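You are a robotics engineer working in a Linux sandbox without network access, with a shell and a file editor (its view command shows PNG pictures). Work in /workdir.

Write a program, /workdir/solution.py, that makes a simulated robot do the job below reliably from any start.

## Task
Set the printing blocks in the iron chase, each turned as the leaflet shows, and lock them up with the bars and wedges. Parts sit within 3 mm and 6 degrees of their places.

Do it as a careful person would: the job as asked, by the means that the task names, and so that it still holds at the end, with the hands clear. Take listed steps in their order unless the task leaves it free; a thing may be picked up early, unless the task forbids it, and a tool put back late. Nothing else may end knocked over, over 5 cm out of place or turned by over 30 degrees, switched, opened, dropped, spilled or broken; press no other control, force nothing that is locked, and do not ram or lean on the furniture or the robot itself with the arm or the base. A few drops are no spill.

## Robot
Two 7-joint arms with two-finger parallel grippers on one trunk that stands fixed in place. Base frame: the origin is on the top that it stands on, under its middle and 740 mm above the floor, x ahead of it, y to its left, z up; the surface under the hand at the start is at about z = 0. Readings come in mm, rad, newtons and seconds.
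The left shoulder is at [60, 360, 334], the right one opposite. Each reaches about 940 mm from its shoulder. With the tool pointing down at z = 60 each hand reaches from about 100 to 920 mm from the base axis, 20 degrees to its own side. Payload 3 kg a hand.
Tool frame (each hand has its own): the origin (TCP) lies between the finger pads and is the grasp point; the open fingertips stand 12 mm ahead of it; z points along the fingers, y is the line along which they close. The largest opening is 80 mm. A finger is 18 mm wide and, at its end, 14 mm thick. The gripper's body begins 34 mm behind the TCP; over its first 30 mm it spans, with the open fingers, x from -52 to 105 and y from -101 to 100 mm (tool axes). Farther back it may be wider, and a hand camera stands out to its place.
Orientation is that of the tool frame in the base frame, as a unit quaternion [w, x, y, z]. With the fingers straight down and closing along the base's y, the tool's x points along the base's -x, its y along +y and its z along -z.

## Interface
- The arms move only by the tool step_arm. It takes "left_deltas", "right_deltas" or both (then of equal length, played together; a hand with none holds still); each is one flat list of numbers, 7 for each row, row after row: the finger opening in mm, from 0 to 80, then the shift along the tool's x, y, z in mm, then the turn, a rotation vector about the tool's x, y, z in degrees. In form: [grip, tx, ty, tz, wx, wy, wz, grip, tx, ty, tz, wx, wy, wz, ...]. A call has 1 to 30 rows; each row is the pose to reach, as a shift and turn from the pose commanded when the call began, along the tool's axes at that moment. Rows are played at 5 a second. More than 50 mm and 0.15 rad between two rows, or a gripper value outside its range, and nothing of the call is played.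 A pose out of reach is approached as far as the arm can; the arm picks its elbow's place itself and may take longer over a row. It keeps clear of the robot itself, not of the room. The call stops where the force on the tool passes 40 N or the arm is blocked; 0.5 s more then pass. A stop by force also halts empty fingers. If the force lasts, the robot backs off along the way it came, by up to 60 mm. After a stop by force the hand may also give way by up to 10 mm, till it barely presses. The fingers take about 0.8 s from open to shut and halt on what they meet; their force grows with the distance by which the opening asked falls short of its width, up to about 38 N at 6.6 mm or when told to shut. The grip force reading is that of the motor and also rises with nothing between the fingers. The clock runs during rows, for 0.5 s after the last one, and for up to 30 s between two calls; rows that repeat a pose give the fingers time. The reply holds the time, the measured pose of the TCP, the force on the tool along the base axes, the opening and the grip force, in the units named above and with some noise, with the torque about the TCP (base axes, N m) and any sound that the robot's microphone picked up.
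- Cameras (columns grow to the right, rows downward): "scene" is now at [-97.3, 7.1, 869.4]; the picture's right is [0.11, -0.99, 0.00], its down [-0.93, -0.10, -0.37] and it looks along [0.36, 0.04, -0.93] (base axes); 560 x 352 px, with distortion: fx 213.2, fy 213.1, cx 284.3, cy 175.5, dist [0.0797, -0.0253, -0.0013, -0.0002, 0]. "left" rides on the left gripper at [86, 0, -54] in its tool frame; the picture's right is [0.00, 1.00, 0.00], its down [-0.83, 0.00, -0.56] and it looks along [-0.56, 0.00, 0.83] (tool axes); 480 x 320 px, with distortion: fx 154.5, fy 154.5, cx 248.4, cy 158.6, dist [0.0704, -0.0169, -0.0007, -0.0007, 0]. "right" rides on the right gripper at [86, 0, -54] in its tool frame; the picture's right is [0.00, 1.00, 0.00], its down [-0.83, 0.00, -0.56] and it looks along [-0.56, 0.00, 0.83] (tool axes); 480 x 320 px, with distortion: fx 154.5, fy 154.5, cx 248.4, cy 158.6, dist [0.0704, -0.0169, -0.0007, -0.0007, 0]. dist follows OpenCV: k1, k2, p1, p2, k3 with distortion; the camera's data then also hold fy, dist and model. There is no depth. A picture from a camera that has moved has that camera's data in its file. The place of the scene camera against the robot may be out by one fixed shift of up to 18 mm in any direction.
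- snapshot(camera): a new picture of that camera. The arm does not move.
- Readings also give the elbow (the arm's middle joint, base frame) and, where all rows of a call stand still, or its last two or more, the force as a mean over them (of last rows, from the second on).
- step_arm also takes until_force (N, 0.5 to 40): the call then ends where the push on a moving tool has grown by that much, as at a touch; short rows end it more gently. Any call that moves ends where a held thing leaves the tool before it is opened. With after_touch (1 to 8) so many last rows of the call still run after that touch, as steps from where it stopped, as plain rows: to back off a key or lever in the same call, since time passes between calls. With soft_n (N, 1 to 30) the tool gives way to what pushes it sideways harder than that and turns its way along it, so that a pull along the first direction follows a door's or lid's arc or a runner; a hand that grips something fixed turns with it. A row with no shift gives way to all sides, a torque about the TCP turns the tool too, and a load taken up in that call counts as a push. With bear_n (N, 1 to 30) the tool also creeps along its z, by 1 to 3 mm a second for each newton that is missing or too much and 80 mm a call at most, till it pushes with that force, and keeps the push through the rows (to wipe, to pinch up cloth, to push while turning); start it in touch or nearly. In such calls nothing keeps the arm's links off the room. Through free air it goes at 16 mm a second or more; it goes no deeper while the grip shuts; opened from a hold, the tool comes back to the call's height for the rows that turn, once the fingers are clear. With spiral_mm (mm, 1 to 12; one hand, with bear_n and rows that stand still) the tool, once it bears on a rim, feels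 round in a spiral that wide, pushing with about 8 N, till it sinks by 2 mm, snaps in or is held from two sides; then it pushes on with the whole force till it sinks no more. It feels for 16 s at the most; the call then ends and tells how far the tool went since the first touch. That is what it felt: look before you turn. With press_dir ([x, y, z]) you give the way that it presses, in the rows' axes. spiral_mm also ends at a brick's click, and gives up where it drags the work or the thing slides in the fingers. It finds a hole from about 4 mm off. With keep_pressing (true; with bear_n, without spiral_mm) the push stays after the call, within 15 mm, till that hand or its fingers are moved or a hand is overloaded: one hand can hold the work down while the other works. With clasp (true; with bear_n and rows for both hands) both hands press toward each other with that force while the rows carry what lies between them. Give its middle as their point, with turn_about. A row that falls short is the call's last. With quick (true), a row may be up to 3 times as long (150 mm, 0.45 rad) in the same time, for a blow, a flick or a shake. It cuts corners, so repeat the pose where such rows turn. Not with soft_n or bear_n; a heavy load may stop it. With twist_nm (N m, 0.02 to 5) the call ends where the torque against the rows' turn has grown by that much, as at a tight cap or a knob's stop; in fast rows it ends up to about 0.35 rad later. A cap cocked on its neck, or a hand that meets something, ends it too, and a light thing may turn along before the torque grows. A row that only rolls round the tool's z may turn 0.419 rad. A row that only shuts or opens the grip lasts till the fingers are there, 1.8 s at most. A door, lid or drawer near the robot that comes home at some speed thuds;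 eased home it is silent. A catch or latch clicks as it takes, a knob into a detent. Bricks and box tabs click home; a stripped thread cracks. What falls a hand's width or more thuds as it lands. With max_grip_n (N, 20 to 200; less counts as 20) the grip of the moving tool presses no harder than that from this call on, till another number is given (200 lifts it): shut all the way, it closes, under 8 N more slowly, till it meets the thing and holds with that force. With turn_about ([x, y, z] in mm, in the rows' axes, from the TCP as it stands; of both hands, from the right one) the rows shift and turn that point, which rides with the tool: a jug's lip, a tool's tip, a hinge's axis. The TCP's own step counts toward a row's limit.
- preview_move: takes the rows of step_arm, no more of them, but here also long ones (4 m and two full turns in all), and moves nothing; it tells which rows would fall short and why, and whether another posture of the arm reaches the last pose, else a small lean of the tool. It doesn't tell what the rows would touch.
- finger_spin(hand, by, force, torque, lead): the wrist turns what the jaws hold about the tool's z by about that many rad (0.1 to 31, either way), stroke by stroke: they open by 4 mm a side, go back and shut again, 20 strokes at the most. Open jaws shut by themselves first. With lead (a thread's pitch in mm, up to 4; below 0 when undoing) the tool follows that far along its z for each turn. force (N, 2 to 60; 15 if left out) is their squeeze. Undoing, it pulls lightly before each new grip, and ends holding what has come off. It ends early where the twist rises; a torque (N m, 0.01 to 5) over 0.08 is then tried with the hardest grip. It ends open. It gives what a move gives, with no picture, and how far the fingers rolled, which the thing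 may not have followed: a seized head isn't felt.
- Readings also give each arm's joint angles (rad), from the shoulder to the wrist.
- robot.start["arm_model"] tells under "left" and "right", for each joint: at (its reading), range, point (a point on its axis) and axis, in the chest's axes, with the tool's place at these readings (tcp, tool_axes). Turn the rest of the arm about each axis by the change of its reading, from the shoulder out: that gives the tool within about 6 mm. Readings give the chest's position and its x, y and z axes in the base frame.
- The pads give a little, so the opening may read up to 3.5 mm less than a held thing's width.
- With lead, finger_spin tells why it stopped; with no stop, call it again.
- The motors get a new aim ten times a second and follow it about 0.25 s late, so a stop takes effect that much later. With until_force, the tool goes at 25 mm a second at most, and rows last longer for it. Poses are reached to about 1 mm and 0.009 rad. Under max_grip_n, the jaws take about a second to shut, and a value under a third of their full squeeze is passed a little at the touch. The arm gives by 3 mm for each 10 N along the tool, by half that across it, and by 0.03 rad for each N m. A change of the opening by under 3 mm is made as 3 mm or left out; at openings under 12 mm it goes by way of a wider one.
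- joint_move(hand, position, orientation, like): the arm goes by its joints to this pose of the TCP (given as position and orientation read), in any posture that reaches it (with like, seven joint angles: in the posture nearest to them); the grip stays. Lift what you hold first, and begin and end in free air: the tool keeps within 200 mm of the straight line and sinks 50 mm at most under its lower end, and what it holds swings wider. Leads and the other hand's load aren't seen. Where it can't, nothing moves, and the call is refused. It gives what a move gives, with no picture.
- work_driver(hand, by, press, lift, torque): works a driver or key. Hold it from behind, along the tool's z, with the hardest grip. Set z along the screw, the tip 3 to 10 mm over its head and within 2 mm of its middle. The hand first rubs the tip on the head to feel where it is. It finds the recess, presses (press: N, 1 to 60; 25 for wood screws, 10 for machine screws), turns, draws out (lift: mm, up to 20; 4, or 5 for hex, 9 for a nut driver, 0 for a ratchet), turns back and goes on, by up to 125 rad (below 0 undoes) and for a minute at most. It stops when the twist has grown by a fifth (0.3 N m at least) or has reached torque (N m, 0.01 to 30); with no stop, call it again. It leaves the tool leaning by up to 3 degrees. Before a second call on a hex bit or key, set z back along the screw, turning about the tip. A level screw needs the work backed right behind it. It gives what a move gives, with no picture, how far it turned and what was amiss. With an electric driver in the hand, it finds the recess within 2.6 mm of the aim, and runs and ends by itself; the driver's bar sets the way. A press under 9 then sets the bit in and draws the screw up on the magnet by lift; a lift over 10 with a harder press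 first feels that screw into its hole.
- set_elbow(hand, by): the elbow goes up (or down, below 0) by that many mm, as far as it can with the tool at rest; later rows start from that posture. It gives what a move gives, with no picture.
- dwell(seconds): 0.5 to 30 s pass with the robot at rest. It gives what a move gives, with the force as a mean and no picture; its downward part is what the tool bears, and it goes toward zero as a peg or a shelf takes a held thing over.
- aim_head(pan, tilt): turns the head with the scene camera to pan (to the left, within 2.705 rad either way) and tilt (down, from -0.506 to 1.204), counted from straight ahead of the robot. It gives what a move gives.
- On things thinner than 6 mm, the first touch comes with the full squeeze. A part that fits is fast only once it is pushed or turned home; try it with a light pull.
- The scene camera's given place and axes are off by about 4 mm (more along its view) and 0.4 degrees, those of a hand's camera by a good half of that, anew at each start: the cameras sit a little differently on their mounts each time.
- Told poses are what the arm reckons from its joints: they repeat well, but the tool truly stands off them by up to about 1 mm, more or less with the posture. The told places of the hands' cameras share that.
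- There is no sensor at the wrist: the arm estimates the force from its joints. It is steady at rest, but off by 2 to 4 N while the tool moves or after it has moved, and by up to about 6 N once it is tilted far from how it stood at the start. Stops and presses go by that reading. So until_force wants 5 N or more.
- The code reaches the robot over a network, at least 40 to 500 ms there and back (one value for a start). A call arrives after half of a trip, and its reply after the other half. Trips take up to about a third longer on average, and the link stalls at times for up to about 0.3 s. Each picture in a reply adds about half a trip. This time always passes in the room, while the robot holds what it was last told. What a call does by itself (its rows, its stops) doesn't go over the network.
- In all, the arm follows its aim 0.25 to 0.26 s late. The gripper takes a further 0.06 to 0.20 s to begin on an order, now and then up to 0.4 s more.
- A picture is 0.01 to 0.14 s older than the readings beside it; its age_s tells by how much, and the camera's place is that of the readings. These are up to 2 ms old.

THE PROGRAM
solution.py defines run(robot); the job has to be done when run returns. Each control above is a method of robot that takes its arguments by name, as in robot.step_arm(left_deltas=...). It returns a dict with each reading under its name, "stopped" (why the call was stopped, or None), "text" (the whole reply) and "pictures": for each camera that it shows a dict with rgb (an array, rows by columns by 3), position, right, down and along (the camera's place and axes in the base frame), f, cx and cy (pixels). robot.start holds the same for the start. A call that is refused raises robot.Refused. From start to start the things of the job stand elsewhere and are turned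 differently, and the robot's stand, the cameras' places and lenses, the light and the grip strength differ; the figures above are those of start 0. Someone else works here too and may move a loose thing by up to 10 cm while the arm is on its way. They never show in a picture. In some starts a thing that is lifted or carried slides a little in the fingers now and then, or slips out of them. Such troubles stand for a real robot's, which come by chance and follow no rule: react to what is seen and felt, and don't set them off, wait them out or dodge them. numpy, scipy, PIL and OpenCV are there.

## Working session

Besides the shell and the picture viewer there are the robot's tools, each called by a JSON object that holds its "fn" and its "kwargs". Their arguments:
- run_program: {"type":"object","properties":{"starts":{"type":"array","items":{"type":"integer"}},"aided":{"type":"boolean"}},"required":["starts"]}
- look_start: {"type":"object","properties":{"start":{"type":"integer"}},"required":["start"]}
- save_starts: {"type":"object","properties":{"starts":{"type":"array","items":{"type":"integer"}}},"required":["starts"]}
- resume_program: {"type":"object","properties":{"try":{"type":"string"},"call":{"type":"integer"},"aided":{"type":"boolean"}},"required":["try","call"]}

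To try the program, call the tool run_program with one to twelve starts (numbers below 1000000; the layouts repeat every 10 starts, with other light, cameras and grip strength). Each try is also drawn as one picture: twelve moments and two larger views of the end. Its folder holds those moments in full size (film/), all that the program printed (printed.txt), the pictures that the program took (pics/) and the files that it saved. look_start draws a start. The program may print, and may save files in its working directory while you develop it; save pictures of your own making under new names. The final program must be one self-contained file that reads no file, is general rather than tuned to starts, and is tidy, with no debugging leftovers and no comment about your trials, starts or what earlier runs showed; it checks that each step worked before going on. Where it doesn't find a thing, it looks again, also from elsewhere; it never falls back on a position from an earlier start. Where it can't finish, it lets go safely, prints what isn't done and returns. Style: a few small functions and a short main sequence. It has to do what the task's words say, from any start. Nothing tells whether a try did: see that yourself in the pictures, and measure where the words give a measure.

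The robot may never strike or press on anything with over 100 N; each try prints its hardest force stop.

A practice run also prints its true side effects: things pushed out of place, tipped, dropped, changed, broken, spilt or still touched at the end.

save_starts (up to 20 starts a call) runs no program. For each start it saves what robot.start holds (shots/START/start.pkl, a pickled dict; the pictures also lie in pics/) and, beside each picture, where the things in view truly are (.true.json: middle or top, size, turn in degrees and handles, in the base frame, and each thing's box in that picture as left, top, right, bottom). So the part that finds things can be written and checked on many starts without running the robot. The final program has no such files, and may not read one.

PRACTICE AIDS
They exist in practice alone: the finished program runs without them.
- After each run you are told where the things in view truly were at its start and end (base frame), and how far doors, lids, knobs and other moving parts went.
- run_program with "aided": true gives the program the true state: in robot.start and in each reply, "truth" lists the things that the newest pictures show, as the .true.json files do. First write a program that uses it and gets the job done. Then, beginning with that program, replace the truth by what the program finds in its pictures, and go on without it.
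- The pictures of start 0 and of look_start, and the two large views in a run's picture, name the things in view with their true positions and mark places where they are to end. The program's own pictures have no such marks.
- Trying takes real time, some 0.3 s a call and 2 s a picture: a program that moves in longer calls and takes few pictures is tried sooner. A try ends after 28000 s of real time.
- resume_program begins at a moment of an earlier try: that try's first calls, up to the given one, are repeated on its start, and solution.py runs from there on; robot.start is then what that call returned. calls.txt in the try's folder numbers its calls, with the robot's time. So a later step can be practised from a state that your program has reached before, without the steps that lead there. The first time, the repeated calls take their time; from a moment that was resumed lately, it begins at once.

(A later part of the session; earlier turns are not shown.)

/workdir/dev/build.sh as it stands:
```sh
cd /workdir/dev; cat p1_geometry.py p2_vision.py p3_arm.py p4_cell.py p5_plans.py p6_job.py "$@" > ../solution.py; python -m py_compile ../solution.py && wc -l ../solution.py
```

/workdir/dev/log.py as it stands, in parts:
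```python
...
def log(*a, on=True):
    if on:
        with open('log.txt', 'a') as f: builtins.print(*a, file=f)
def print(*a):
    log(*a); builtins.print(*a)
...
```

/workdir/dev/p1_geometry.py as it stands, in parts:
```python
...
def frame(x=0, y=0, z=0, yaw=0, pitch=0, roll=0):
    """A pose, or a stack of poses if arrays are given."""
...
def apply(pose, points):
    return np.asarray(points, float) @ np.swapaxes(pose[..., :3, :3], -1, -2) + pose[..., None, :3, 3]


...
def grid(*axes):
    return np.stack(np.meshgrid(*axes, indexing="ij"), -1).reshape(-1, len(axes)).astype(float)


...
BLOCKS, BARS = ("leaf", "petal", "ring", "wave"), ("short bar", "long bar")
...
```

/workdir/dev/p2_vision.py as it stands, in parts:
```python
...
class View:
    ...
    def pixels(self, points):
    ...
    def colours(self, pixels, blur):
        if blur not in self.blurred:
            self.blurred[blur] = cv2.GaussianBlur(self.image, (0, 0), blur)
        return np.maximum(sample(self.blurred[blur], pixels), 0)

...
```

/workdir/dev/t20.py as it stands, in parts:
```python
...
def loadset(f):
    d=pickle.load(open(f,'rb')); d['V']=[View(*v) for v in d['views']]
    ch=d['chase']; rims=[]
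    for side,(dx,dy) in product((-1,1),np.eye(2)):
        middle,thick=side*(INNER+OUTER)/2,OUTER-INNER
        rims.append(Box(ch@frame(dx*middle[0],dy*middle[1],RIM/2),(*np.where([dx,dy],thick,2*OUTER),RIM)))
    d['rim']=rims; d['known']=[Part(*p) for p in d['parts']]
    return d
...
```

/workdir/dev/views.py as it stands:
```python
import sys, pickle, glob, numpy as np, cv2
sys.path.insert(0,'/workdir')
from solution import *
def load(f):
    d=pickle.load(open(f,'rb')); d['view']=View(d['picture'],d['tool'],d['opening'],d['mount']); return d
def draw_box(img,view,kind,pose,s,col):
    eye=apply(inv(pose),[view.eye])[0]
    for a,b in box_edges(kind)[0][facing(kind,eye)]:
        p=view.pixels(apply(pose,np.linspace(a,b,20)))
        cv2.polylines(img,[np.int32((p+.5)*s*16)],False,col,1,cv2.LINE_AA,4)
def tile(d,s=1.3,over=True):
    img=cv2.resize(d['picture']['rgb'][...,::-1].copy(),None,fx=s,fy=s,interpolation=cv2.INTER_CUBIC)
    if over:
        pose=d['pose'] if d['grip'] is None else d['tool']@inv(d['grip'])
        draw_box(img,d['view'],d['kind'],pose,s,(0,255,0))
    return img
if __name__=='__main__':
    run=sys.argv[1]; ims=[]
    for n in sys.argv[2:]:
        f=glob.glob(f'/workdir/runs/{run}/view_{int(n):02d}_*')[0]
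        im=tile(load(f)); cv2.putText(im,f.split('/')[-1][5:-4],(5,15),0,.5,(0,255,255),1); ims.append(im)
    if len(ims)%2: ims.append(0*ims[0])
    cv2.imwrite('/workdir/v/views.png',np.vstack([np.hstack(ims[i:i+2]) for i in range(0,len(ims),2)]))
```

```bash
cd /workdir; cat dev/p5_plans.py dev/p6_job.py dev/log.py
```

```text
# ---------------------------------------------------------------- plans

TIP, TILTS = 12, (0, 15, -15, 30, 45, -30, 53, 58)
DEPTHS = {"wedge": 10, **dict.fromkeys(BARS, 7), **dict.fromkeys(BLOCKS, 13)}
BAR_HOLDS = {"short bar": (0, -45, 45), "long bar": (-28, 28, -80, 80)}

# An arm takes a part with the tool at grip (in the part's frame) to the goal pose, in these postures above both.
Carry = namedtuple("Carry", "arm part grip goal start end")
# An arm draws a part over the table: pinched, or with shut fingertips on its top if the opening is 0.
Drag = namedtuple("Drag", "arm part grip opening goal start")


def goal_for(arm, part, place):
    return Part(place.kind, arm.chase @ place.pose).nearest_alike(part.pose)


def belongs(cell, part, place):
    return part.kind == place.kind and part.stands() and close(part.pose, goal_for(cell, part, place), 32, 15)


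def unfilled(cell, kinds):
    return [place for place in PLACES
            if place.kind in kinds and not any(belongs(cell, part, place) for part in cell.laid)]


def grips(kind, tilts, holds=None, every=90):
    """Poses of the tool, in a part's frame, that hold it by its upper part."""
    shifts, turns = (BAR_HOLDS[kind][:holds], (0, 180)) if kind in BARS else ([0], range(0, 360, every))
    for tilt, shift, turn in product(tilts, shifts, turns):
        (_, width, height), lean = SIZES[kind], np.sin(np.radians(tilt))
        tip = frame(shift + .22 * width * lean, 0, height / 2 - DEPTHS[kind] + 5 * abs(lean), pitch=tilt)
        yield frame(yaw=turn) @ tip @ DOWN @ frame(z=-TIP)


def touch(kind, x=0, turn=0, tilt=0):
    """The pose of the tool, in a part's frame, with the shut fingertips (or their low edge) on its top."""
    return frame(x, 0, SIZES[kind][2] / 2, turn, tilt) @ DOWN @ frame(7 * np.sign(tilt), 0, -TIP)


def open_for(part, grip):
    return round(2 * np.abs(grip[:3, 1]) @ part.half) + 12


def reach(cell, arm, part, tool, opening, onward=(), **options):
    """The posture above a part from which the tool gets to this pose at it and to the onward ones; or None."""
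    poses = [above(tool), above(tool, 20), tool, *onward]
    return cell.posture(arm, poses, finger_balls(opening), cell.boxes(part), **options)


def homeward(kind):
    """Along which of the chase's axes a part is pushed against its neighbours."""
    return np.array({"wedge": (0, 0), "long bar": (1, 0)}.get(kind, (1, 1)))


def landings(cell, arm, place, grip):
    """Poses for a part beside its place that leave room for the fingers, each with the posture above it."""
    for pose in place.poses_alike():
        closing = np.round(np.abs((pose @ grip)[:2, 1]))
        if place.kind == "wedge" and closing @ np.abs(place.pose[:2, 0]) > .5:
            continue
        short_of = homeward(place.kind) * np.where(closing, 18.5, 6)
        over_rim = max(RIM + 1.3 + TIP - (pose @ grip)[2, 3], 0)
        goal = arm.chase @ frame(*-short_of, over_rim) @ pose
        tools = [above(goal @ grip), raised(arm.chase @ pose @ grip, TIP), goal @ grip]
        end = cell.posture(arm, tools, NO_BALLS, cell.boxes())
        if end is not None:
            yield goal, end


def carries_to(cell, place, part, pose):
    """The ways to take a part, were it at this pose, straight to its place."""
    for arm, grip in product(cell.arms, grips(part.kind, [0], 1)):
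        start = reach(cell, arm, part, pose @ grip, open_for(part, grip))
        if start is not None:
            yield from (Carry(arm, part, grip, goal, start, end) for goal, end in landings(cell, arm, place, grip))


def effort(cell, carry):
    """How awkward a carry is: strained postures, much turning, little room for the fingers."""
    fingers = finger_balls(open_for(carry.part, carry.grip))
    centres = apply(carry.part.pose @ carry.grip, fingers[:, :3])
    tight = max(15 - min(box.distance(centres).min() - 4 for box in cell.boxes(carry.part)), 0)
    awkward = cell.awkwardness(carry.arm, carry.start) + cell.awkwardness(carry.arm, carry.end)
    return awkward + .1 * np.abs(carry.end - carry.start).sum() + .15 * tight


def leeway(cell, part, pose):
    """How far a part at this pose is from the chase and from all else."""
    outline = apply(pose, grid(np.linspace(-1, 1, 11), [-1, 0, 1], [0]) * part.half)
    return min(box.distance(outline).min() for box in cell.solids(part) + [Box(cell.chase, (*2 * OUTER, 60))])


def crowds(part, other):
    """Whether a part lies so near another that it may be in the way of a leaning hand."""
    return part.distance(other.pose[:3, 3]) < 150


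def pick_ups(cell, part, pose):
    """The arms, grips and postures above it with which a part at this pose can be picked up."""
    for grip, arm in product(grips(part.kind, TILTS), cell.arms):
        start = reach(cell, arm, part, pose @ grip, open_for(part, grip))
        if start is not None:
            yield arm, grip, start


def handovers(cell, part, shunned):
    """Free spots on the table from which a part can be taken to a place of its kind, nearest ones first."""
    place = next((place for place in unfilled(cell, [part.kind]) + PLACES if place.kind == part.kind))
    spots = grid(np.arange(130, 480, 35), cell.chase[1, 3] + np.arange(-420, 421, 35))
    for x, y in sorted(spots, key=lambda spot: np.linalg.norm(spot - part.pose[:2, 3])):
        for pose in frame(x, y, part.half[2], np.array([0, 90])):
            around = [frame(dx, dy) @ pose for dx, dy in ((-25, -25), (-25, 25), (15, 0))]
            if leeway(cell, part, pose) > 25 and not any(crowds(Part(part.kind, pose), other) for other in shunned):
                if all(any(carries_to(cell, place, part, near)) for near in around):
                    yield pose


def ferries(cell, part, shunned=()):
    """The ways to take a part to a spot from which it can be taken to its place, away from the shunned parts."""
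    options = list(pick_ups(cell, part, part.pose))
    options.sort(key=lambda way: cell.awkwardness(way[0], way[2]) + 3 * way[1][2, 2])
    turns = (0, 180) if part.kind in BARS else (0, 90, 180, 270)
    for some in filter(None, (options[:2], options[2:])):
        for spot in handovers(cell, part, shunned):
            for (arm, grip, start), turn in product(some, turns):
                goal = spot @ frame(yaw=turn)
                end = reach(cell, arm, part, goal @ grip, open_for(part, grip), margin=5)
                if end is not None and cell.awkwardness(arm, end) < 3:
                    yield Carry(arm, part, grip, goal, start, end)


def headroom(tool):
    """How far the hand stays above the table; below 0 if it leans too far to come down along its fingers."""
    return (apply(tool, GRIPPER[:, :3])[:, 2] - GRIPPER[:, 3]).min() if tool[2, 2] < -.45 else -1


def rolls(part, angle):
    """Grips on a fallen part, each with a pose on the table that is rolled by this angle from face up; roomy ones first."""
    about_middle = frame(0, 0, 0, *grid(range(0, 360, 90), range(0, 360, 5)).T) @ DOWN @ frame(z=-.54 * part.half[1])
    ways = []
    for grip, turn in product(grips(part.kind, TILTS) if part.kind in BARS else about_middle, {angle, -angle}):
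        lie = frame()
        lie[:3, :3] = Rotation.from_rotvec(turn * grip[:3, 1], degrees=True).as_matrix()
        lie[2, 3] = np.abs(lie[2, :3]) @ part.half
        ways.append((min(headroom(part.pose @ grip), headroom(lie @ grip)), grip, lie))
    return [(grip, lie) for gap, grip, lie in sorted(ways, key=lambda way: -way[0]) if gap > 3]


def rightings(cell, part):
    """The ways to set a fallen part down on a roomy spot: face up, or else on its side, or else as it lies."""
    x, y, turn = grid(np.arange(200, 450, 40), cell.chase[1, 3] + np.arange(-400, 401, 40), range(0, 360, 45)).T
    spots = [(leeway(cell, part, raised(spot, part.half[2])), spot) for spot in frame(x, y, 0, turn)]
    near = part.pose[:2, 3] + RNG.normal(0, 120, 2)
    spots.sort(key=lambda one: np.linalg.norm(one[1][:2, 3] - near) - 6 * min(one[0], 90))
    for angle in (0,) if part.kind in BARS else (0, 15, 30, 90, 100, 110, 180):
        for (grip, lie), arm in product(rolls(part, angle), cell.arms):
            start = reach(cell, arm, part, part.pose @ grip, open_for(part, grip))
            if start is None or cell.awkwardness(arm, start) > 4:
                continue
            for goal in [spot @ lie for gap, spot in spots if gap > 20]:
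                end = reach(cell, arm, part, goal @ grip, open_for(part, grip))
                if end is not None and cell.awkwardness(arm, end) < 3:
                    yield Carry(arm, part, grip, goal, start, end)


def pinches(part):
    """Shallow grips at any angle to a part's sides, each with its opening."""
    holds = [part.as_standing() @ raised(grip, 4) for grip in grips(part.kind, TILTS, every=10)]
    return [(grip, open_for(part, grip)) for grip in holds]


def touches(part):
    """Poses of the shut fingertips on a part's top, each with the opening 0."""
    ways = product(TILTS, BAR_HOLDS.get(part.kind, [0]), range(0, 360, 10))
    return [(part.as_standing() @ touch(part.kind, x, turn, tilt), 0) for tilt, x, turn in ways]


def drags(cell, part, holds):
    """The ways to draw a part that can't be picked up, by one of these holds, to where it can."""
    margin, ways = min(leeway(cell, part, part.pose) - 1, 5), []
    for mm, angle in product((40, 70, 110), np.radians(np.arange(0, 360, 30))):
        way = np.linspace(part.pose, frame(mm * np.cos(angle), mm * np.sin(angle)) @ part.pose, 7)
        if all(leeway(cell, part, pose) > margin for pose in way[1:]) and leeway(cell, part, way[-1]) > 15:
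            options = pick_ups(cell, part, way[-1] @ part.as_standing())
            if any(cell.awkwardness(arm, start) < 2.5 for arm, _, start in options):
                ways.append(way)
    for grip, opening in holds:
        starts = [(arm, reach(cell, arm, part, part.pose @ grip, opening)) for arm in cell.arms]
        starts = [(arm, start) for arm, start in starts if start is not None]
        for (arm, start), way in product(sorted(starts, key=lambda one: cell.awkwardness(*one)), ways):
            onward = [*way[2::2] @ grip, above(way[-1] @ grip)]
            if reach(cell, arm, part, part.pose @ grip, opening, onward, guess=start) is not None:
                yield Drag(arm, part, grip, opening, way[-1], start)


def steps(cell, place):
    """The ways to get a loose part to this place or at least nearer to it, best ones first. Strays come before all."""
    strays = [part for part in cell.loose if cell.in_chase(part.pose, 25) or not part.stands()]
    parts = strays or [part for part in cell.loose if part.kind == place.kind]
    fitting = [part for part in parts if part.kind == place.kind and part.stands()]
    direct = [way for part in fitting for way in carries_to(cell, place, part, part.pose)]
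    yield from sorted(direct, key=lambda carry: effort(cell, carry))
    for part in parts:
        yield from ferries(cell, part) if part.stands() else rightings(cell, part)
    for part in parts:
        yield from drags(cell, part, pinches(part))
    for part, other in product(parts, filter(Part.stands, cell.loose)):
        if other is not part and crowds(other, part):
            yield from ferries(cell, other, parts)
    for part in parts:
        yield from drags(cell, part, touches(part))


# ---------------------------------------------------------------- handling

def look_at(cell, arm, part, mm=8):
    """Brings the poses of a part under the hand and of its loose neighbours up to date."""
    view = arm.view()
    debug_view(arm, 'look', part, None, view)
    if part in cell.refresh([view], [part] + cell.near(arm.pose()[:3, 3], part), mm):
        raise Lost(part, "is not where it was")


def approach(cell, arm, part, grip, opening, start):
    """Takes the hand above a part, and looks where exactly it lies and whether there is still room to get at it."""
    arm.set_grip(opening)
    cell.travel(arm, start)
    try:
        look_at(cell, arm, part)
        if reach(cell, arm, part, part.pose @ grip, opening, margin=0, guess=arm.read("joint angles")) is None:
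            raise Trouble(f"there is no room to get at the {part.kind} this way")
    except Trouble:
        cell.failed.append((arm, arm.pose()))
        raise


def lower(cell, arm, pose, short=2):
    """Goes down along the fingers to a pose; if something is in the way, goes up again and remembers it."""
    high = above(pose, arm.pose()[2, 3] - pose[2, 3])
    arm.move(high)
    arm.move(pose, until_force=10)
    log("  lower", np.r_[difference(pose, arm.pose())], str(arm.readings["stopped"])[:16])
    if not close(arm.pose(), pose, 2 + short, 3):
        arm.move(high)
        cell.failed.append((arm, above(pose)))
        raise Trouble("something is in the way")


def let_go(arm, part):
    arm.held = None
    arm.set_grip(max(SIZES[part.kind][1], arm.read("opening")) + 5)
    arm.move(above(arm.pose()))


def pick_up(cell, arm, part, grip, start):
    approach(cell, arm, part, grip, open_for(part, grip), start)
    lower(cell, arm, part.pose @ grip)
    arm.set_grip(0)
    log("  grip", arm.read("opening"), arm.read("grasp_force"))
    if not arm.holds(part):
        let_go(arm, part)
        raise Lost(part, "did not come between the fingers")
    arm.held = part
    arm.move(raised(arm.pose(), 3), above(arm.pose()))


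def thread_in(cell, arm, grip, goal):
    """Dips one end of the long bar into the chase and feels for the wall; returns its pose between the walls."""
    lower(cell, arm, goal @ frame(-4, 0, 5, pitch=4) @ grip, 5)
    arm.move(goal @ frame(5, 0, 5, pitch=4) @ grip, speed=5, until_force=7)
    along = (inv(goal) @ arm.pose() @ inv(grip))[0, 3]
    log("  wall at", along, str(arm.readings["stopped"])[:16], arm.read("contact_force"))
    return goal @ frame(along - .8)


def set_down(cell, arm, grip, goal, end):
    part = arm.held
    cell.travel(arm, end, load_balls(part, inv(grip)))
    if part.kind not in BLOCKS: debug_view(arm, 'held', part, grip)
    if part.kind == "long bar" and cell.in_chase(goal):
        goal = thread_in(cell, arm, grip, goal)
    lower(cell, arm, goal @ grip, 7)
    let_go(arm, part)
    part.pose = goal.copy()


def put_back(cell, arm, grip, start):
    """Sets the held part down where it came from, or else gently where it is."""
    part = arm.held
    try:
        set_down(cell, arm, grip, part.pose, start)
    finally:
        if arm.held:
            arm.move(raised(arm.pose(), TIP - arm.pose()[2, 3]), until_force=8)
            part.pose = arm.pose() @ inv(grip)
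            let_go(arm, part)


def carry(cell, arm, part, grip, goal, start, end):
    """Takes a part to the goal; if that fails, puts it back."""
    pick_up(cell, arm, part, grip, start)
    try:
        set_down(cell, arm, grip, goal, end)
    finally:
        if arm.held:
            put_back(cell, arm, grip, start)


def bear_on(arm, tool, mm):
    """Sets the shut fingertips down at a pose and aims so many mm deeper; returns how far over the pose they stay."""
    arm.move(above(tool, arm.pose()[2, 3] - tool[2, 3]))
    arm.move(raised(tool, 3), until_force=10)
    arm.move(raised(arm.pose(), -3 - mm), speed=10, until_force=26)
    log("  bear", np.r_[difference(tool, arm.pose())], str(arm.readings["stopped"])[:16], arm.read("contact_force"))
    return arm.pose()[2, 3] - tool[2, 3]


def draw(arm, part, grip, poses, speed):
    """Bears on a part's top and takes it along through these poses; returns how far it stands proud."""
    proud = bear_on(arm, part.pose @ grip, 2.7)
    arm.move(*[raised(pose @ grip, proud) for pose in poses], speed=speed, until_force=20)
    log("  draw", np.r_[difference(poses[-1] @ grip, arm.pose())], str(arm.readings["stopped"])[:16], arm.read("contact_force"))
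    moved = arm.pose() @ inv(grip)
    part.pose = frame(*moved[:2, 3], part.pose[2, 3], heading(moved))
    arm.move(raised(arm.pose(), 6), above(raised(arm.pose(), 3)))
    return proud


def shove(arm, part, grip, goal):
    """Feels for the rim behind a bar, then pushes the bar to the goal with the fingertips just clear of the rim."""
    tool = part.pose @ grip @ frame(3.5)
    proud = bear_on(arm, tool, 2)
    arm.move(raised(arm.pose(), proud + 2.5), speed=10)
    arm.move(raised(goal @ grip @ frame(-1.5), arm.pose()[2, 3] - tool[2, 3]), speed=10, until_force=12)
    log("  shove", np.r_[difference(goal @ grip, arm.pose())], str(arm.readings["stopped"])[:16], arm.read("contact_force"))
    part.pose = goal @ frame(*difference(goal @ grip, arm.pose())[0][0] * grip[:2, 0])
    back = arm.pose() @ frame(2.5)
    arm.move(back, above(back))
    return proud


def drag(cell, arm, part, grip, opening, goal, start):
    shift = goal @ inv(part.pose)
    approach(cell, arm, part, grip, opening, start)
    if opening:
        lower(cell, arm, part.pose @ grip)
        arm.set_grip(0)
        log("  pinch", arm.read("opening"), arm.read("grasp_force"))
        arm.move(raised(arm.pose(), 2), raised(shift @ arm.pose(), 2), until_force=15)
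        part.pose = shift @ part.pose
        let_go(arm, part)
    else:
        draw(arm, part, grip, [shift @ part.pose], 8)
    look_at(cell, arm, part, 16)


def working_poses(place):
    """Where the shut fingertips work on a part at this place: on its top, or behind a bar with the camera outside."""
    if place.kind not in BARS:
        return [place.pose @ touch(place.kind, turn=turn) for turn in (0, 90, 180, 270)]
    x, y = place.pose[:2, 1] * np.sign(place.pose[:2, 1].sum())
    return [frame(*place.pose[:2, 3] - (16 * x, 16 * y), RIM, 90 * y) @ DOWN @ frame(z=-TIP)]


def go_above(cell, part, place):
    """Takes the nearest hand that can work a part into its place above it; returns the arm and the tool's pose on it."""
    alike = place.nearest_alike(inv(cell.chase) @ part.pose)
    ways = product(cell.arms, [inv(alike) @ tool for tool in working_poses(place)])
    for arm, grip in sorted(ways, key=lambda way: np.linalg.norm(np.r_[difference(way[0].pose(), part.pose @ way[1])])):
        tools = [above(part.pose @ grip), part.pose @ grip, goal_for(arm, part, place) @ grip]
        q = cell.posture(arm, tools, NO_BALLS, cell.boxes(part), margin=0)
        if q is not None:
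            arm.set_grip(0)
            cell.travel(arm, q)
            return arm, grip
    raise Trouble(f"no hand gets above the {part.kind}")


def slide_home(cell, part, place):
    """Slides a block or bar that lies beside its place till it is seen to sit there."""
    part.pose[2, 3] = place.pose[2, 3]
    arm, grip = go_above(cell, part, place)
    goal, toward = goal_for(arm, part, place), arm.chase[:2, :2] @ homeward(part.kind)
    proud = 0
    for tolerance in (1.5, 1.5, 2, 2.5):
        look_at(cell, arm, part)
        log("  off", np.r_[difference(goal, part.pose)][[0, 1, 5]])
        # The short bar goes the rest of its way lengthwise when the long one is pushed against its end.
        lengthwise = frame(difference(goal, part.pose)[0][0] * (part.kind in BARS))
        if proud < 2 and close(part.pose, goal @ lengthwise, tolerance, 2.5):
            return
        if part.kind in BLOCKS:
            proud = draw(arm, part, grip, [frame(*toward * mm) @ goal for mm in (-1, 2.2)], 20)
        else:
            proud = shove(arm, part, grip, goal)
    raise Trouble(f"the {part.kind} does not go home")


def press_home(cell, part, place):
    """Presses a wedge down, and feels that it stands on the chase's floor: it only gets that deep in its notch."""
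    arm, grip = go_above(cell, part, place)
    part.pose = goal_for(arm, part, place)
    proud = bear_on(arm, part.pose @ grip, 8)
    arm.move(above(part.pose @ grip, HOVER + 8))
    if abs(proud) > 1.5:
        raise Lost(part, "does not go home")


# ---------------------------------------------------------------- the job's sequence

def advance(cell, place):
    """Does the next step toward filling a place; True once it is filled."""
    for part in cell.loose:
        if belongs(cell, part, place):
            (press_home if part.kind == "wedge" else slide_home)(cell, part, place)
            cell.loose.remove(part)
            cell.laid.append(part)
            return True
    step = next(steps(cell, place), None)
    if step is None:
        cell.failed.clear()
        cell.search(cell.chase[:3, 3])
        step = next(steps(cell, place), None)
    if step is None:
        raise Stuck(f"no {place.kind} can be reached")
    log(type(step).__name__, step.arm.hand, step.part.kind, step.part.pose[:2, 3], "->", step.goal[:3, 3], "tilt %.0f %.0f roll %.0f" % tuple(np.degrees(np.arccos(np.clip([-(step.part.pose @ step.grip)[2, 2], -(step.goal @ step.grip)[2, 2], step.goal[2, 2]], -1, 1)))), "t", cell.readings["time"])
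    fallen = not step.part.stands()
    (carry if isinstance(step, Carry) else drag)(cell, *step)
    if fallen:
        cell.find_again(step.part)
    return False


def fill(cell, place):
    """Gets a part of the right kind to sit at this place."""
    for _ in range(16):
        try:
            if advance(cell, place):
                return
        except Trouble as trouble:
            print(f"Trying again: {trouble}.")
            if isinstance(trouble, Lost):
                cell.find_again(trouble.part)
    raise Stuck(f"a {place.kind} could not be set")


def sits(cell, view, part):
    """Whether a view shows a laid part at its place."""
    goal = next(goal_for(view, part, place) for place in PLACES if belongs(cell, part, place))
    seen = measure([view], part.kind, goal, cell.boxes(part), (3, 3, 0, 4, 0, 0))
    log("inspect", part.kind, np.r_[difference(goal, seen.pose)][[0, 1, 5]], "%.2f" % seen.rating, on=not (seen.rating > 1 and close(seen.pose, goal, 1.7, 3)))
    return seen.rating > 1 and close(seen.pose, goal, 2.5, 4)


def inspect(cell):
    """Looks at the laid parts from above, from one side after another; those not seen at their places count as loose."""
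    doubtful = list(cell.laid)
    for turn, first in product((0, 90, -90, 180), cell.laid):
        view = first in doubtful and cell.view_from(frame(*first.pose[:2, 3], 130, turn) @ frame(40) @ DOWN)
        if view:
            doubtful = [part for part in doubtful if not sits(cell, view, part)]
    cell.laid = [part for part in cell.laid if part not in doubtful]
    cell.loose += doubtful


def run(robot):
    cell = Cell(robot)
    try:
        survey(cell)
        for kinds in (BLOCKS, BLOCKS + BARS, tuple(SIZES)):
            for place in unfilled(cell, kinds):
                fill(cell, place)
            inspect(cell)
            for place in unfilled(cell, kinds):
                fill(cell, place)
    except (Trouble, Stuck) as trouble:
        print(f"Not done: {trouble}. Still to set: {', '.join(place.kind for place in unfilled(cell, SIZES))}.")
    for arm in cell.arms:
        with suppress(Trouble):
            cell.swing(arm, arm.chain.parked(cell.chase[:3, 3]))


import pickle
np.set_printoptions(precision=1, suppress=True, linewidth=170)
import builtins
def log(*a, on=True):
    if on:
        with open('log.txt', 'a') as f: builtins.print(*a, file=f)
def print(*a):
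    log(*a); builtins.print(*a)
_note = Arm.note
def note(self, reply):
    if reply['stopped'] and 'limit' in reply['stopped'] or reply['stopped'] and 'joint' in reply['text'][:60]: log('   !!', reply['time'], reply['stopped'][:110])
    return _note(self, reply)
Arm.note = note
COUNT = [0]
def debug_view(arm, name, part, grip, view=None):
    if part.kind in BLOCKS: return
    view = view or arm.view(); COUNT[0] += 1
    pickle.dump(dict(picture=view.lens, tool=view.tool, opening=arm.read("opening"), mount=arm.mount, chase=arm.chase, kind=part.kind, pose=part.pose.copy(), grip=grip, hand=arm.hand),
                open(f"view_{COUNT[0]:02d}_{name}_{part.kind.replace(' ', '_')}.pkl", "wb"))

import copy, glob
_fill = fill
def fill(cell, place):
    state = {k: v for k, v in vars(cell).items() if k not in ('robot', 'arms', 'readings', 'failed')}
    state['armstate'] = [(a.grip, a.mount, a.chase) for a in cell.arms]
    def plain(o):
        if isinstance(o, Part): return ('Part', o.kind, o.pose, o.rating)
        if isinstance(o, Box): return ('Box', o.pose, o.half * 2)
        return [plain(x) for x in o] if isinstance(o, list) else o
    pickle.dump(({k: plain(v) for k, v in state.items()}, {k: v for k, v in cell.readings.items() if k not in ('pictures', 'truth')}), open('state_%07.1f_%02d.pkl' % (cell.readings['time'], len(cell.laid)), 'wb'))
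    return _fill(cell, place)
```

```bash
cd /workdir; ls runs | tail -12; ls runs/030_start15 | head -40; cat runs/030_start15/log.txt | head -90; cat dev/t25.py; cat dev/x4.py dev/x4b.py dev/args.py
```

```text
025_start8
025_start9
026_start8
027_start11
027_start13
027_start14
027_start15
027_start17
027_start20
028_start14
029_start8
030_start15
calls.txt
fall_01.pkl
fall_02.pkl
fall_03.pkl
fall_04.pkl
fall_05.pkl
fall_06.pkl
fall_07.pkl
fall_08.pkl
fall_09.pkl
fall_10.pkl
fall_11.pkl
fall_12.pkl
fall_13.pkl
fall_14.pkl
fall_15.pkl
fall_16.pkl
fall_17.pkl
fall_18.pkl
film
film.png
log.txt
pics
printed.txt
solution.py
state_01285.8_05.pkl
state_01324.3_06.pkl
view_01_look_wedge.pkl
view_02_look_wedge.pkl
view_03_look_wedge.pkl
view_04_look_wedge.pkl
view_05_held_wedge.pkl
view_06_look_wedge.pkl
view_07_look_short_bar.pkl
view_08_look_wedge.pkl
state state_00267.9_05.pkl now 267.9
===  wedge
  look wedge [-0.3  0.4  0.2] rating 1.74
  lower [ 0.3 -0.8  0.   0.1  0.3 -0.2] None
  grip 29.4 22.8
  look long bar [-0.7 -1.6 -0.1] rating 1.81
  closely wedge 4 [388.7 -15. ] -> [430.  104.8  14.8] tilt 67 rating 1.43 t 315.0
  look long bar [ 0.1  1.  -0. ] rating 1.98
  closely wedge 4 [430.  104.8] -> [428.7 104.5  14.7] tilt 65 rating 1.61 t 338.6
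Drag left wedge [428.7 104.5] -> [408.7 139.1  14.7] tilt 0 0 roll 65 t 338.6
  lower [-0.3  0.6  0.   0.  -0.1  0. ] None
  pinch 29.0 23.2
  look long bar [-1.3  0.8  0.3] rating 1.89
  closely wedge 4 [408.7 139.1] -> [412.5 143.8  13.8] tilt 89 rating 1.76 t 379.5
Carry left wedge [412.5 143.8] -> [360.  209.6  16. ] tilt 24 50 roll 15 t 379.5
  lower [-0.3 -0.6  0.3  0.2  0.  -0.1] None
  grip 30.0 22.5
  lower [ 0.2 -0.1  0.2 -0.1 -0.1 -0. ] None
  look long bar [-1.  -0.3  0.4] rating 1.85
  closely wedge 4 [360.  209.6] -> [353.5 205.   12.5] tilt 0 rating 1.54 t 429.6
===  petal
  look petal [-1.3  0.5 -0.1] rating 1.40
  lower [ 0.1  0.3 -0.1 -0.4 -0.1 -0.2] None
  grip 44.2 23.4
  look long bar [ 1.1 -0.6  0.1] rating 1.79
  closely petal 4 [358.8  -9.5] -> [372.3  72.1  22.6] tilt 91 rating 1.52 t 476.4
Carry left petal [372.3  72.1] -> [240.  289.6  23.4] tilt 11 50 roll 30 t 476.4
  lower [ 0.1  0.2 -0.4  0.1  0.   0. ] None
  grip 44.9 23.2
  lower [ 0.4 -0.1  0.6 -0.2 -0.1 -0.1] None
  look wave [-1.3  0.8 -0.5] rating 1.29
  closely petal 4 [240.  289.6] -> [239.2 285.5  13.9] tilt 179 rating 1.84 t 540.7
Carry left petal [239.2 285.5] -> [240.  289.6  24.6] tilt 50 30 roll 100 t 540.7
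  lower [ 0.4  0.4 -0.3 -0.1 -0.  -0.1] None
  grip 44.9 22.9
  lower [-0.4  0.4  0.   0.2  0.3 -0.1] None
  look wave [-1.3  1.8  0.2] rating 1.24
  closely petal 4 [240.  289.6] -> [241.8 289.7  22.6] tilt 89 rating 1.66 t 608.6
Carry right petal [241.8 289.7] -> [240.  289.6  22.5] tilt 4 5 roll 90 t 608.6
  lower [ 0.6  0.6 -0.   0.1 -0.1  0.1] None
  grip 44.9 22.9
  lower [-0.7  0.6 -0.7 -0.  -0.3  0.1] None
  look wave [-0.2 -0.   0.2] rating 1.23
  closely petal 4 [240.  289.6] -> [238.8 289.4  22.5] tilt 90 rating 1.74 t 670.1
Carry right petal [238.8 289.4] -> [440.  289.6  22.5] tilt 1 0 roll 90 t 670.1
  lower [ 0.6  0.6 -0.  -0.3 -0.3 -0. ] None
  grip 44.9 23.0
  lower [ 0.7  0.6 -0.5  0.1  0.1  0.2] None
  look long bar [0.8 1.3 0.1] rating 1.91
  closely petal 4 [440.  289.6] -> [440.5 290.3  22.3] tilt 89 rating 1.67 t 725.2
Carry left petal [440.5 290.3] -> [240.  289.6  19.3] tilt 24 50 roll 15 t 725.2
  lower [-0.3  0.2  0.1  0.  -0.1  0. ] None
  grip 45.2 22.7
  lower [-0.4  0.5 -0.2 -0.1 -0.4  0.3] None
  look wave [-1.3  0.6  0.4] rating 1.23
  closely petal 4 [240.  289.6] -> [241.2 285.4  14. ] tilt 0 rating 1.40 t 787.3
===  wave
  look wave [ 0.7  0.2 -0.2] rating 1.40
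  lower [-0.7 -0.1 -0.3 -0.2  0.3 -0.2] None
  grip 44.2 22.6
  look short bar [-1.2 -0.8 -0.8] rating 2.05
  closely wave 4 [ 354.9 -160.9] -> [ 357.1 -151.9   47. ] tilt 1 rating 1.06 t 836.4
Carry left wave [ 357.1 -151.9] -> [280.  129.6  14. ] tilt 1 0 roll 0 t 836.4
  lower [-0.8 -0.5  0.3 -0.  -0.1 -0.3] None
  grip 44.6 23.0
  lower [ 0.1 -0.2 -0.1  0.1 -0.1 -0. ] None
  look wedge [-0.3  0.8  1.4] rating 1.39
  closely wave 4 [280.  129.6] -> [279.  129.4  14. ] tilt 0 rating 1.02 t 891.1
===  wedge
  look wedge [ 0.7  0.7 -1.8] rating 1.53
  lower [-0.4 -0.1 -0.4  0.1 -0.   0.2] None
  grip 29.4 23.0
  look long bar [ 0.1 -0.5  0. ] rating 1.80
  closely wedge 4 [364.2 -39.5] -> [347.4 -20.3  49.7] tilt 88 rating 0.89 t 938.2
ring 
===  short bar
  look short bar [ 0.9 -0.1  0.1] rating 2.21
  lower [-0.3  0.5  0.3  0.1  0.1 -0.1] None
  grip 13.2 22.8
  look petal [ 1.  -0.1  0. ] rating 1.33
  closely short bar 4 [379.7 307. ] -> [378.7 306.7   7. ] tilt 0 rating 1.90 t 1053.9
===  wave
  look wave [ 0.1 -0.3  0. ] rating 1.40
  lower [-0.3  0.   0.2 -0.1  0.2  0.4] None
  grip 44.6 23.3
  look petal [-0.2  0.3  0.1] rating 1.30
  closely wave 4 [383.4 311.5] -> [354.3 309.4  20. ] tilt 15 rating 1.19 t 1104.6
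Carry right wave [354.3 309.4] -> [240.  129.6  14. ] tilt 9 10 roll 0 t 1104.6
  lower [-0.2  0.3 -0.3  0.2  0.2 -0.3] None
  grip 44.6 23.2
import sys; sys.path.insert(0,'/workdir/dev')
from t20 import *
rows=[]
for n in sys.argv[1:]:
    d=loadset(n); row=[];row2=[]
    for v in d['V']:
        s=7; im=cv2.resize(np.uint8(255*(v.lens['rgb'][...,::-1]/255.)**.7),None,fx=s,fy=s,interpolation=cv2.INTER_CUBIC)
        draw_box(im,v,d['kind'],d['truth'],s,(0,255,0))
        st=cv2.resize(np.uint8(255*stain(v,d['kind'],d['known']).clip(0,1)),None,fx=s,fy=s)
        p=(v.pixels(d['truth'][None,:3,3])[0]+.5)*s
        row.append(cv2.getRectSubPix(im,(350,300),tuple(map(float,p))))
        row2.append(cv2.resize(v.lens['rgb'][...,::-1],(350,233)))
    rows+=[np.hstack(row+[0*row[0]]*(4-len(row))),np.hstack(row2+[0*row2[0]]*(4-len(row)))]
cv2.imwrite('/workdir/v/a.png',np.vstack(rows))

def clear_strays(cell):
    for _ in range(8):
        strays = [p for p in cell.loose if cell.in_chase(p.pose, 25) or not p.stands()]
        if not strays: return
        try: advance(cell, next(pl for pl in unfilled(cell, SIZES)[::-1] if pl.kind != strays[0].kind and not any(belongs(cell, p, pl) for p in cell.loose)))
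        except Trouble as t:
            print('trouble', t)
            if isinstance(t, Lost): cell.find_again(t.part)
    print('NOT CLEARED')

_ff = find_fallen; NF = [0]
def find_fallen(views, kind, spot, boxes):
    part = _ff(views, kind, spot, boxes); NF[0] += 1
    pickle.dump(dict(views=[(v.lens, v.tool, 0, next(a.mount for a in CELL[0].arms if a.chase is v.chase), v.chase) for v in views], kind=kind, truth=part.pose, spot=spot,
                     parts=[(p.kind, p.pose) for p in boxes if isinstance(p, Part)], chase=CELL[0].chase), open('fall_%02d.pkl' % NF[0], 'wb'))
    return part
CELL = []

def drop(cell, part, goal, name):
    log('=== ', name)
    for arm, grip, start in pick_ups(cell, part, part.pose):
        for turn in (0, 90, 180, 270):
            g = goal @ frame(yaw=turn if part.kind not in BARS else 2 * turn)
            end = cell.posture(arm, [above(g @ grip), g @ grip], NO_BALLS, cell.boxes(part))
            if end is not None: break
        else: continue
        break
    else:
        print('cannot', name); return
    try:
        pick_up(cell, arm, part, grip, start)
        cell.travel(arm, end, load_balls(part, inv(grip)))
        arm.move(g @ grip)
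        let_go(arm, part)
        arm.set_grip(0)
        part.pose = g
    except Lost as t: print(name, t)
    cell.find_again(part)
    clear_strays(cell)

def run(robot):
    cell = restore(robot, FOLDER); CELL.append(cell); rng = np.random.default_rng(SEED)
    for kind in KINDS:
        try:
            part = next(p for p in cell.loose if p.kind == kind and any(cell.awkwardness(a, s) < 2 and g[2, 2] < -.99 for a, g, s in pick_ups(cell, p, p.pose)))
            targets = [p.pose[:2, 3] for p in cell.loose + cell.laid if p is not part and 200 < p.pose[0, 3] < 430 and abs(p.pose[1, 3]) < 400]
            xy = targets[rng.integers(len(targets))] + rng.normal(0, 22, 2)
            drop(cell, part, frame(*xy, rng.uniform(70, 110), rng.uniform(0, 90), rng.uniform(-15, 15)), kind)
        except (Trouble, Stuck, StopIteration) as e: print(kind, e)
    try:
        for kinds in (BLOCKS,):
            inspect(cell)
            for place in unfilled(cell, kinds)[:2]: fill(cell, place)
    except (Trouble, Stuck) as t: print('Not done', t)
    cell.overview(100, 34)
FOLDER='027_start15'; SEED=1; KINDS=['wedge','petal','wave','wedge','ring','short bar','wave','wedge']
```

```bash
cd /workdir; sh dev/build.sh log.py; cd dev; cat t20.py | head -60; python t25.py ../runs/030_start15/fall_05.pkl ../runs/030_start15/fall_06.pkl ../runs/030_start15/fall_13.pkl 2>&1 | tail -5; tail -n +88 ../runs/030_start15/log.txt | head -60
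```

```text
1569 ../solution.py
import sys,glob; sys.path.insert(0,'/workdir/dev')
from views import *
def loadset(f):
    d=pickle.load(open(f,'rb')); d['V']=[View(*v) for v in d['views']]
    ch=d['chase']; rims=[]
    for side,(dx,dy) in product((-1,1),np.eye(2)):
        middle,thick=side*(INNER+OUTER)/2,OUTER-INNER
        rims.append(Box(ch@frame(dx*middle[0],dy*middle[1],RIM/2),(*np.where([dx,dy],thick,2*OUTER),RIM)))
    d['rim']=rims; d['known']=[Part(*p) for p in d['parts']]
    return d
def sheet(sets,poses=None):
    rows=[]
    for i,d in enumerate(sets):
        row=[]
        for v in d['V']:
            s=3; im=cv2.resize(v.lens['rgb'][...,::-1].copy(),None,fx=s,fy=s,interpolation=cv2.INTER_CUBIC)
            if poses and poses[i] is not None: draw_box(im,v,d['kind'],poses[i],s,(0,255,0))
            w=(260,150) if d['kind'] in BARS else (130,75)
            c=(v.pixels(np.r_[d['truth'][:2,3],20][None])[0]*s).astype(int)
            row.append(cv2.resize(cv2.getRectSubPix(im,(2*w[0],2*w[1]),tuple(map(float,c))),(260,150),interpolation=cv2.INTER_AREA))
        rows.append(np.hstack(row+[0*row[0]]*(4-len(row))))
    cv2.imwrite('/workdir/v/a.png',np.vstack(rows))
if __name__=='__main__':
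    fs=sys.argv[1:]; print(fs); sheet([loadset(f) for f in fs])
Carry right wave [354.3 309.4] -> [240.  129.6  14. ] tilt 9 10 roll 0 t 1104.6
  lower [-0.2  0.3 -0.3  0.2  0.2 -0.3] None
  grip 44.6 23.2
  lower [ 0.7 -0.2 -0.  -0.   0.4  0.1] None
  look wedge [-1.5  1.4 11.9] rating 0.00
  closely wave 4 [240.  129.6] -> [238.9 131.6  14. ] tilt 0 rating 1.05 t 1166.9
===  wedge
  look wedge [ 2.8 -1.1  8.6] rating 0.00
wedge a wedge is not where it was
  look long bar [1.2 0.4 0.2] rating 1.83
  closely wedge 4 [354.3  47.7] -> [347.6 -20.5  49.5] tilt 92 rating 1.01 t 1205.2
  look long bar [-0.7  0.2  0.2] rating 1.92
  closely wedge 4 [347.6 -20.5] -> [347.1 -20.3  49. ] tilt 88 rating 0.92 t 1227.3
Carry right petal [241.9 286.7] -> [319.8 -85.9  20. ] tilt 0 0 roll 0 t 1285.8
  look petal [-1.3 -0.4  0.7] rating 1.43
  lower [-0.3  0.3  0.2 -0.   0.  -0.3] None
  grip 44.6 23.2
  lower [-0.4 -0.5 -0.1 -0.2 -0.2  0.2] None
  look petal [ 1.  -1.   0.1] rating 1.39
  off [19.5 -7.   0.1]
  bear [-0.7 -0.1 -0.1 -0.1 -0.1 -0.3] None [-0.3 -1.6 10. ]
   !! 1322.8 stopped in row 7 (right hand): the force on the tool passed its limit at 40 N (the readings are from after the
  draw [ 1.4 -1.6 -0.3  0.   0.   0.1] stopped in row 7 [0.5 1.4 1.1]
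  look petal [ 1.  -1.3 -0.2] rating 1.38
  off [ 0.5 -0.5 -0.3]
Carry left petal [ 299.5 -409.2] -> [ 305.  -355.4   14. ] tilt 15 15 roll 0 t 1324.3
  look petal [ 0.8 -1.1  0.2] rating 1.43
  lower [ 0.   0.5  0.3  0.1 -0.1  0.2] None
  grip 44.6 23.0
  lower [-0.  -0.4 -0.8  0.  -0.1 -0.3] None
Carry left petal [ 305.  -355.4] -> [ 308.1 -117.6   20. ] tilt 0 0 roll 0 t 1362.4
  look petal [-0.7  0.5  0.5] rating 1.41
  lower [0.8 0.7 0.  0.  0.  0.1] None
  grip 44.6 22.5
  lower [ 0.3 -0.4 -0.5 -0.4  0.1  0.4] None
  look petal [-0.1  0.1 -0.7] rating 1.38
  off [-18.6  -5.9  -0.7]
  bear [-0.1 -0.4 -0.4  0.1 -0.1 -0. ] None [0.5 2.8 9.5]
  draw [ 2.6  2.1 -0.5  0.   0.2  0.5] None [-4.6 -1.5  6.8]
  look petal [-0.2  0.4  0.4] rating 1.42
  off [-0.1 -0.1 -0.2]
```

View /workdir/v/a.png

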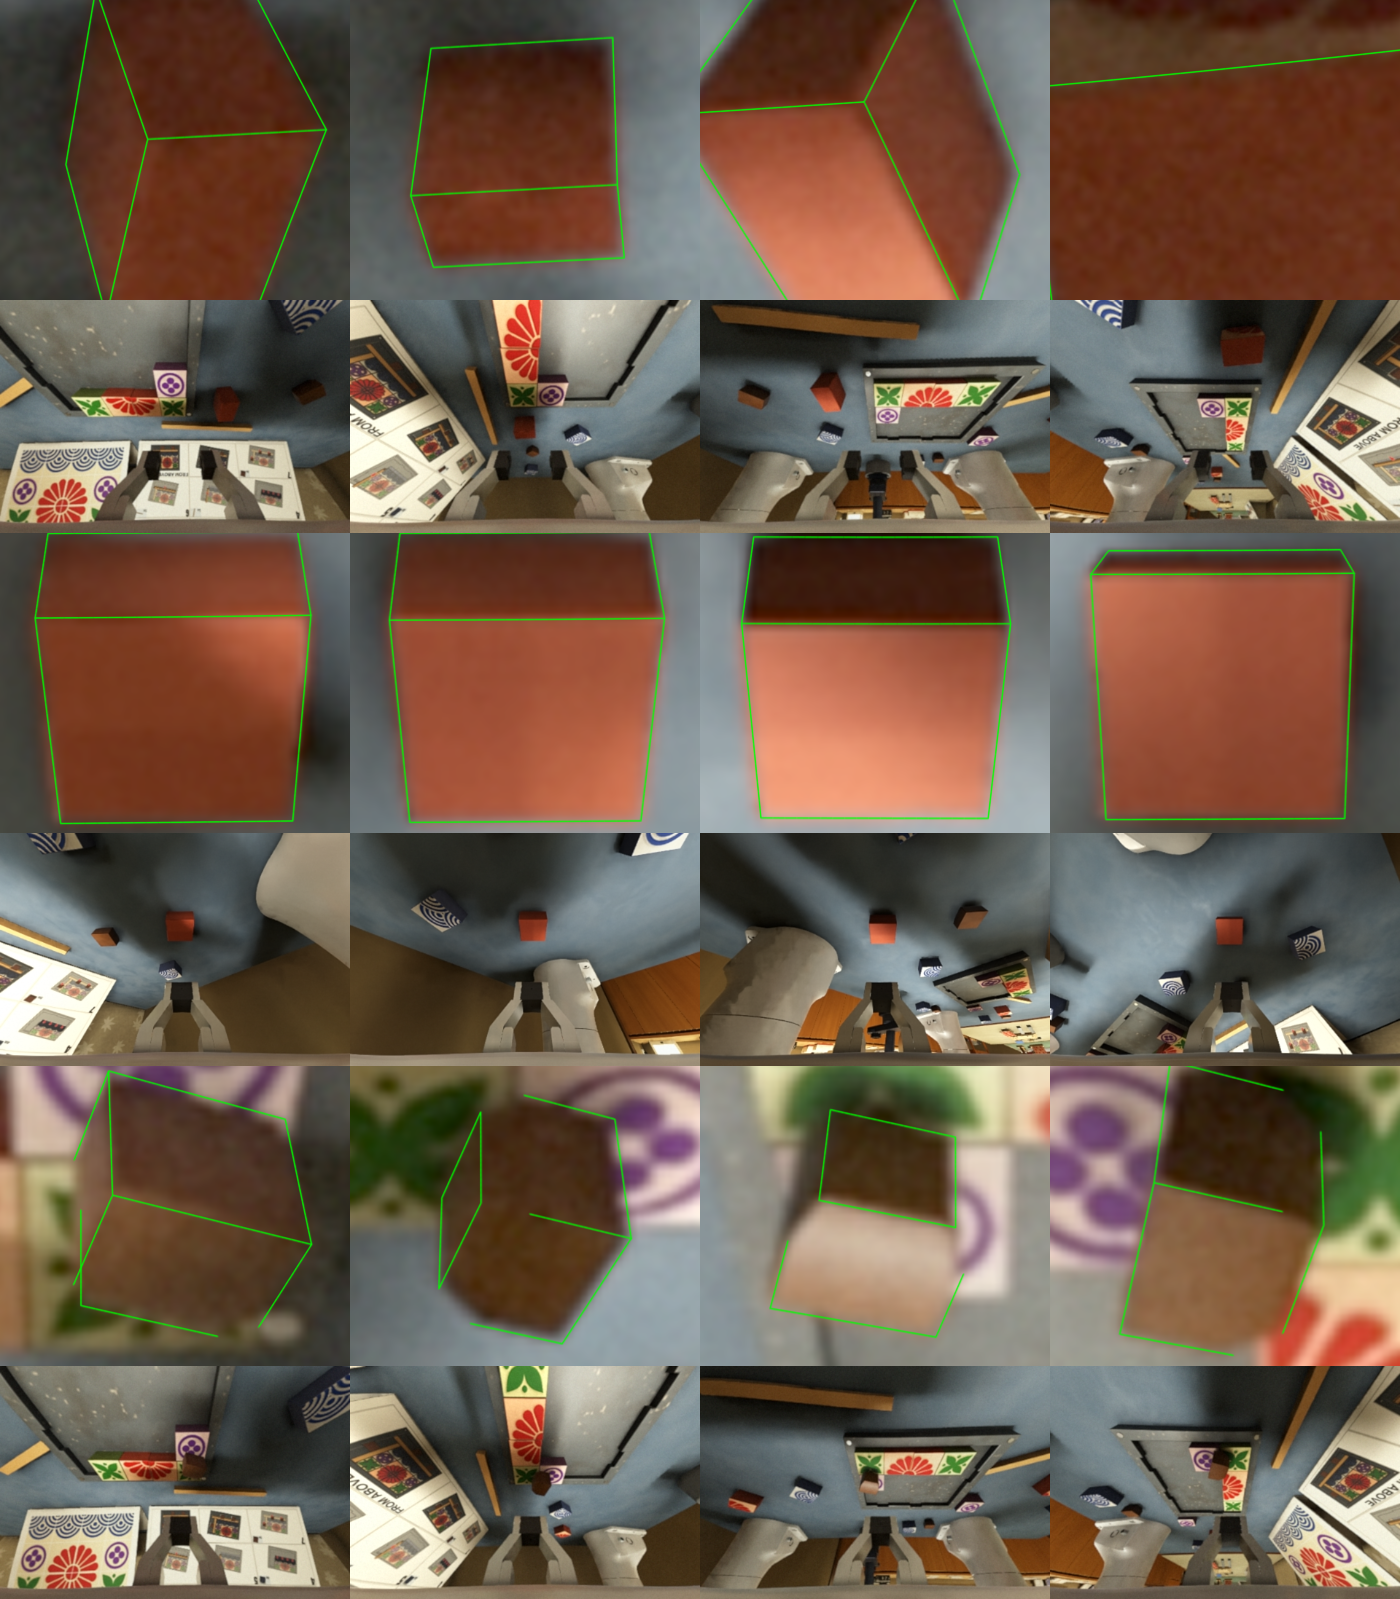

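```bash
cd /workdir/dev; cat > /tmp/b.py <<'E'
import sys,glob; sys.path.insert(0,'/workdir/dev')
from t20 import *
for f in sorted(glob.glob('../runs/0*/fall_*.pkl')):
    d=loadset(f)
    if d['kind'] not in BLOCKS: continue
    p=d['truth']; out=[]
    for pose in p@frame(roll=[0,180]):
        face = apply(pose, grid(np.arange(-15, 16, 2), np.arange(-15, 16, 2), [14])); o=[]
        for v in d['V']:
            c=(v.eye-face[0])@pose[:3,2]/np.linalg.norm(v.eye-face[0])
            if c>.05:
                val=np.log(v.colours(v.pixels(face), .7)[:, 1] + 10)
                o.append('%.2f:%.3f'%(c,np.abs(np.diff(val)).mean()))
        out.append(' '.join(o))
    print(f[8:], d['kind'], 'tilt %.0f'%np.degrees(np.arccos(p[2,2].clip(-1,1))), p[:3,2].round(1), '|', out[0], '|', out[1])
E
python /tmp/b.py 2>&1 | head -60
```

```text
029_start8/fall_01.pkl wave tilt 32 [-0.  -0.5  0.8] | 0.65:0.306 0.99:0.398 0.56:0.201 0.26:0.081 | 
029_start8/fall_02.pkl wave tilt 0 [0. 0. 1.] | 0.82:0.351 0.82:0.345 0.75:0.214 0.75:0.296 | 
029_start8/fall_04.pkl ring tilt 0 [-0.  0.  1.] | 0.68:0.319 0.68:0.237 0.78:0.257 0.87:0.294 | 
029_start8/fall_05.pkl ring tilt 0 [0. 0. 1.] | 0.82:0.328 0.75:0.309 0.75:0.253 0.82:0.272 | 
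029_start8/fall_06.pkl leaf tilt 14 [-0.  -0.2  1. ] | 0.70:0.102 0.89:0.126 0.77:0.076 0.57:0.101 | 
029_start8/fall_07.pkl leaf tilt 0 [0. 0. 1.] | 0.87:0.117 0.87:0.119 0.64:0.057 0.64:0.088 | 
029_start8/fall_15.pkl petal tilt 15 [-0.   0.3  1. ] | 0.77:0.207 0.53:0.290 0.67:0.299 0.93:0.247 | 
029_start8/fall_16.pkl petal tilt 0 [0. 0. 1.] | 0.75:0.301 0.82:0.220 0.82:0.151 0.75:0.245 | 
030_start15/fall_05.pkl petal tilt 91 [ 0.1 -1.  -0. ] | 0.23:0.034 0.77:0.064 0.39:0.030 | 0.18:0.120
030_start15/fall_06.pkl petal tilt 179 [ 0. -0. -1.] |  | 0.76:0.024 0.75:0.026 0.81:0.041 0.98:0.036
030_start15/fall_07.pkl petal tilt 89 [-1. -0.  0.] | 0.36:0.174 0.13:0.086 | 0.34:0.025 0.39:0.020
030_start15/fall_08.pkl petal tilt 90 [-0.7  0.7  0. ] | 0.20:0.093 | 0.53:0.028
030_start15/fall_09.pkl petal tilt 89 [ 0.7 -0.7  0. ] | 0.36:0.178 0.37:0.187 | 0.42:0.035 0.35:0.028
030_start15/fall_10.pkl petal tilt 0 [0. 0. 1.] | 0.83:0.276 0.83:0.254 0.74:0.205 0.93:0.252 | 
030_start15/fall_11.pkl wave tilt 1 [0. 0. 1.] | 0.70:0.262 0.73:0.229 0.71:0.176 0.67:0.192 | 
030_start15/fall_12.pkl wave tilt 0 [0. 0. 1.] | 0.78:0.232 0.83:0.184 0.78:0.139 0.74:0.220 | 
030_start15/fall_15.pkl wave tilt 15 [-0.2  0.1  1. ] | 0.90:0.423 0.65:0.182 0.55:0.095 0.79:0.189 | 
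030_start15/fall_16.pkl wave tilt 0 [0. 0. 1.] | 0.82:0.239 0.74:0.161 0.74:0.150 0.83:0.234 | 
```

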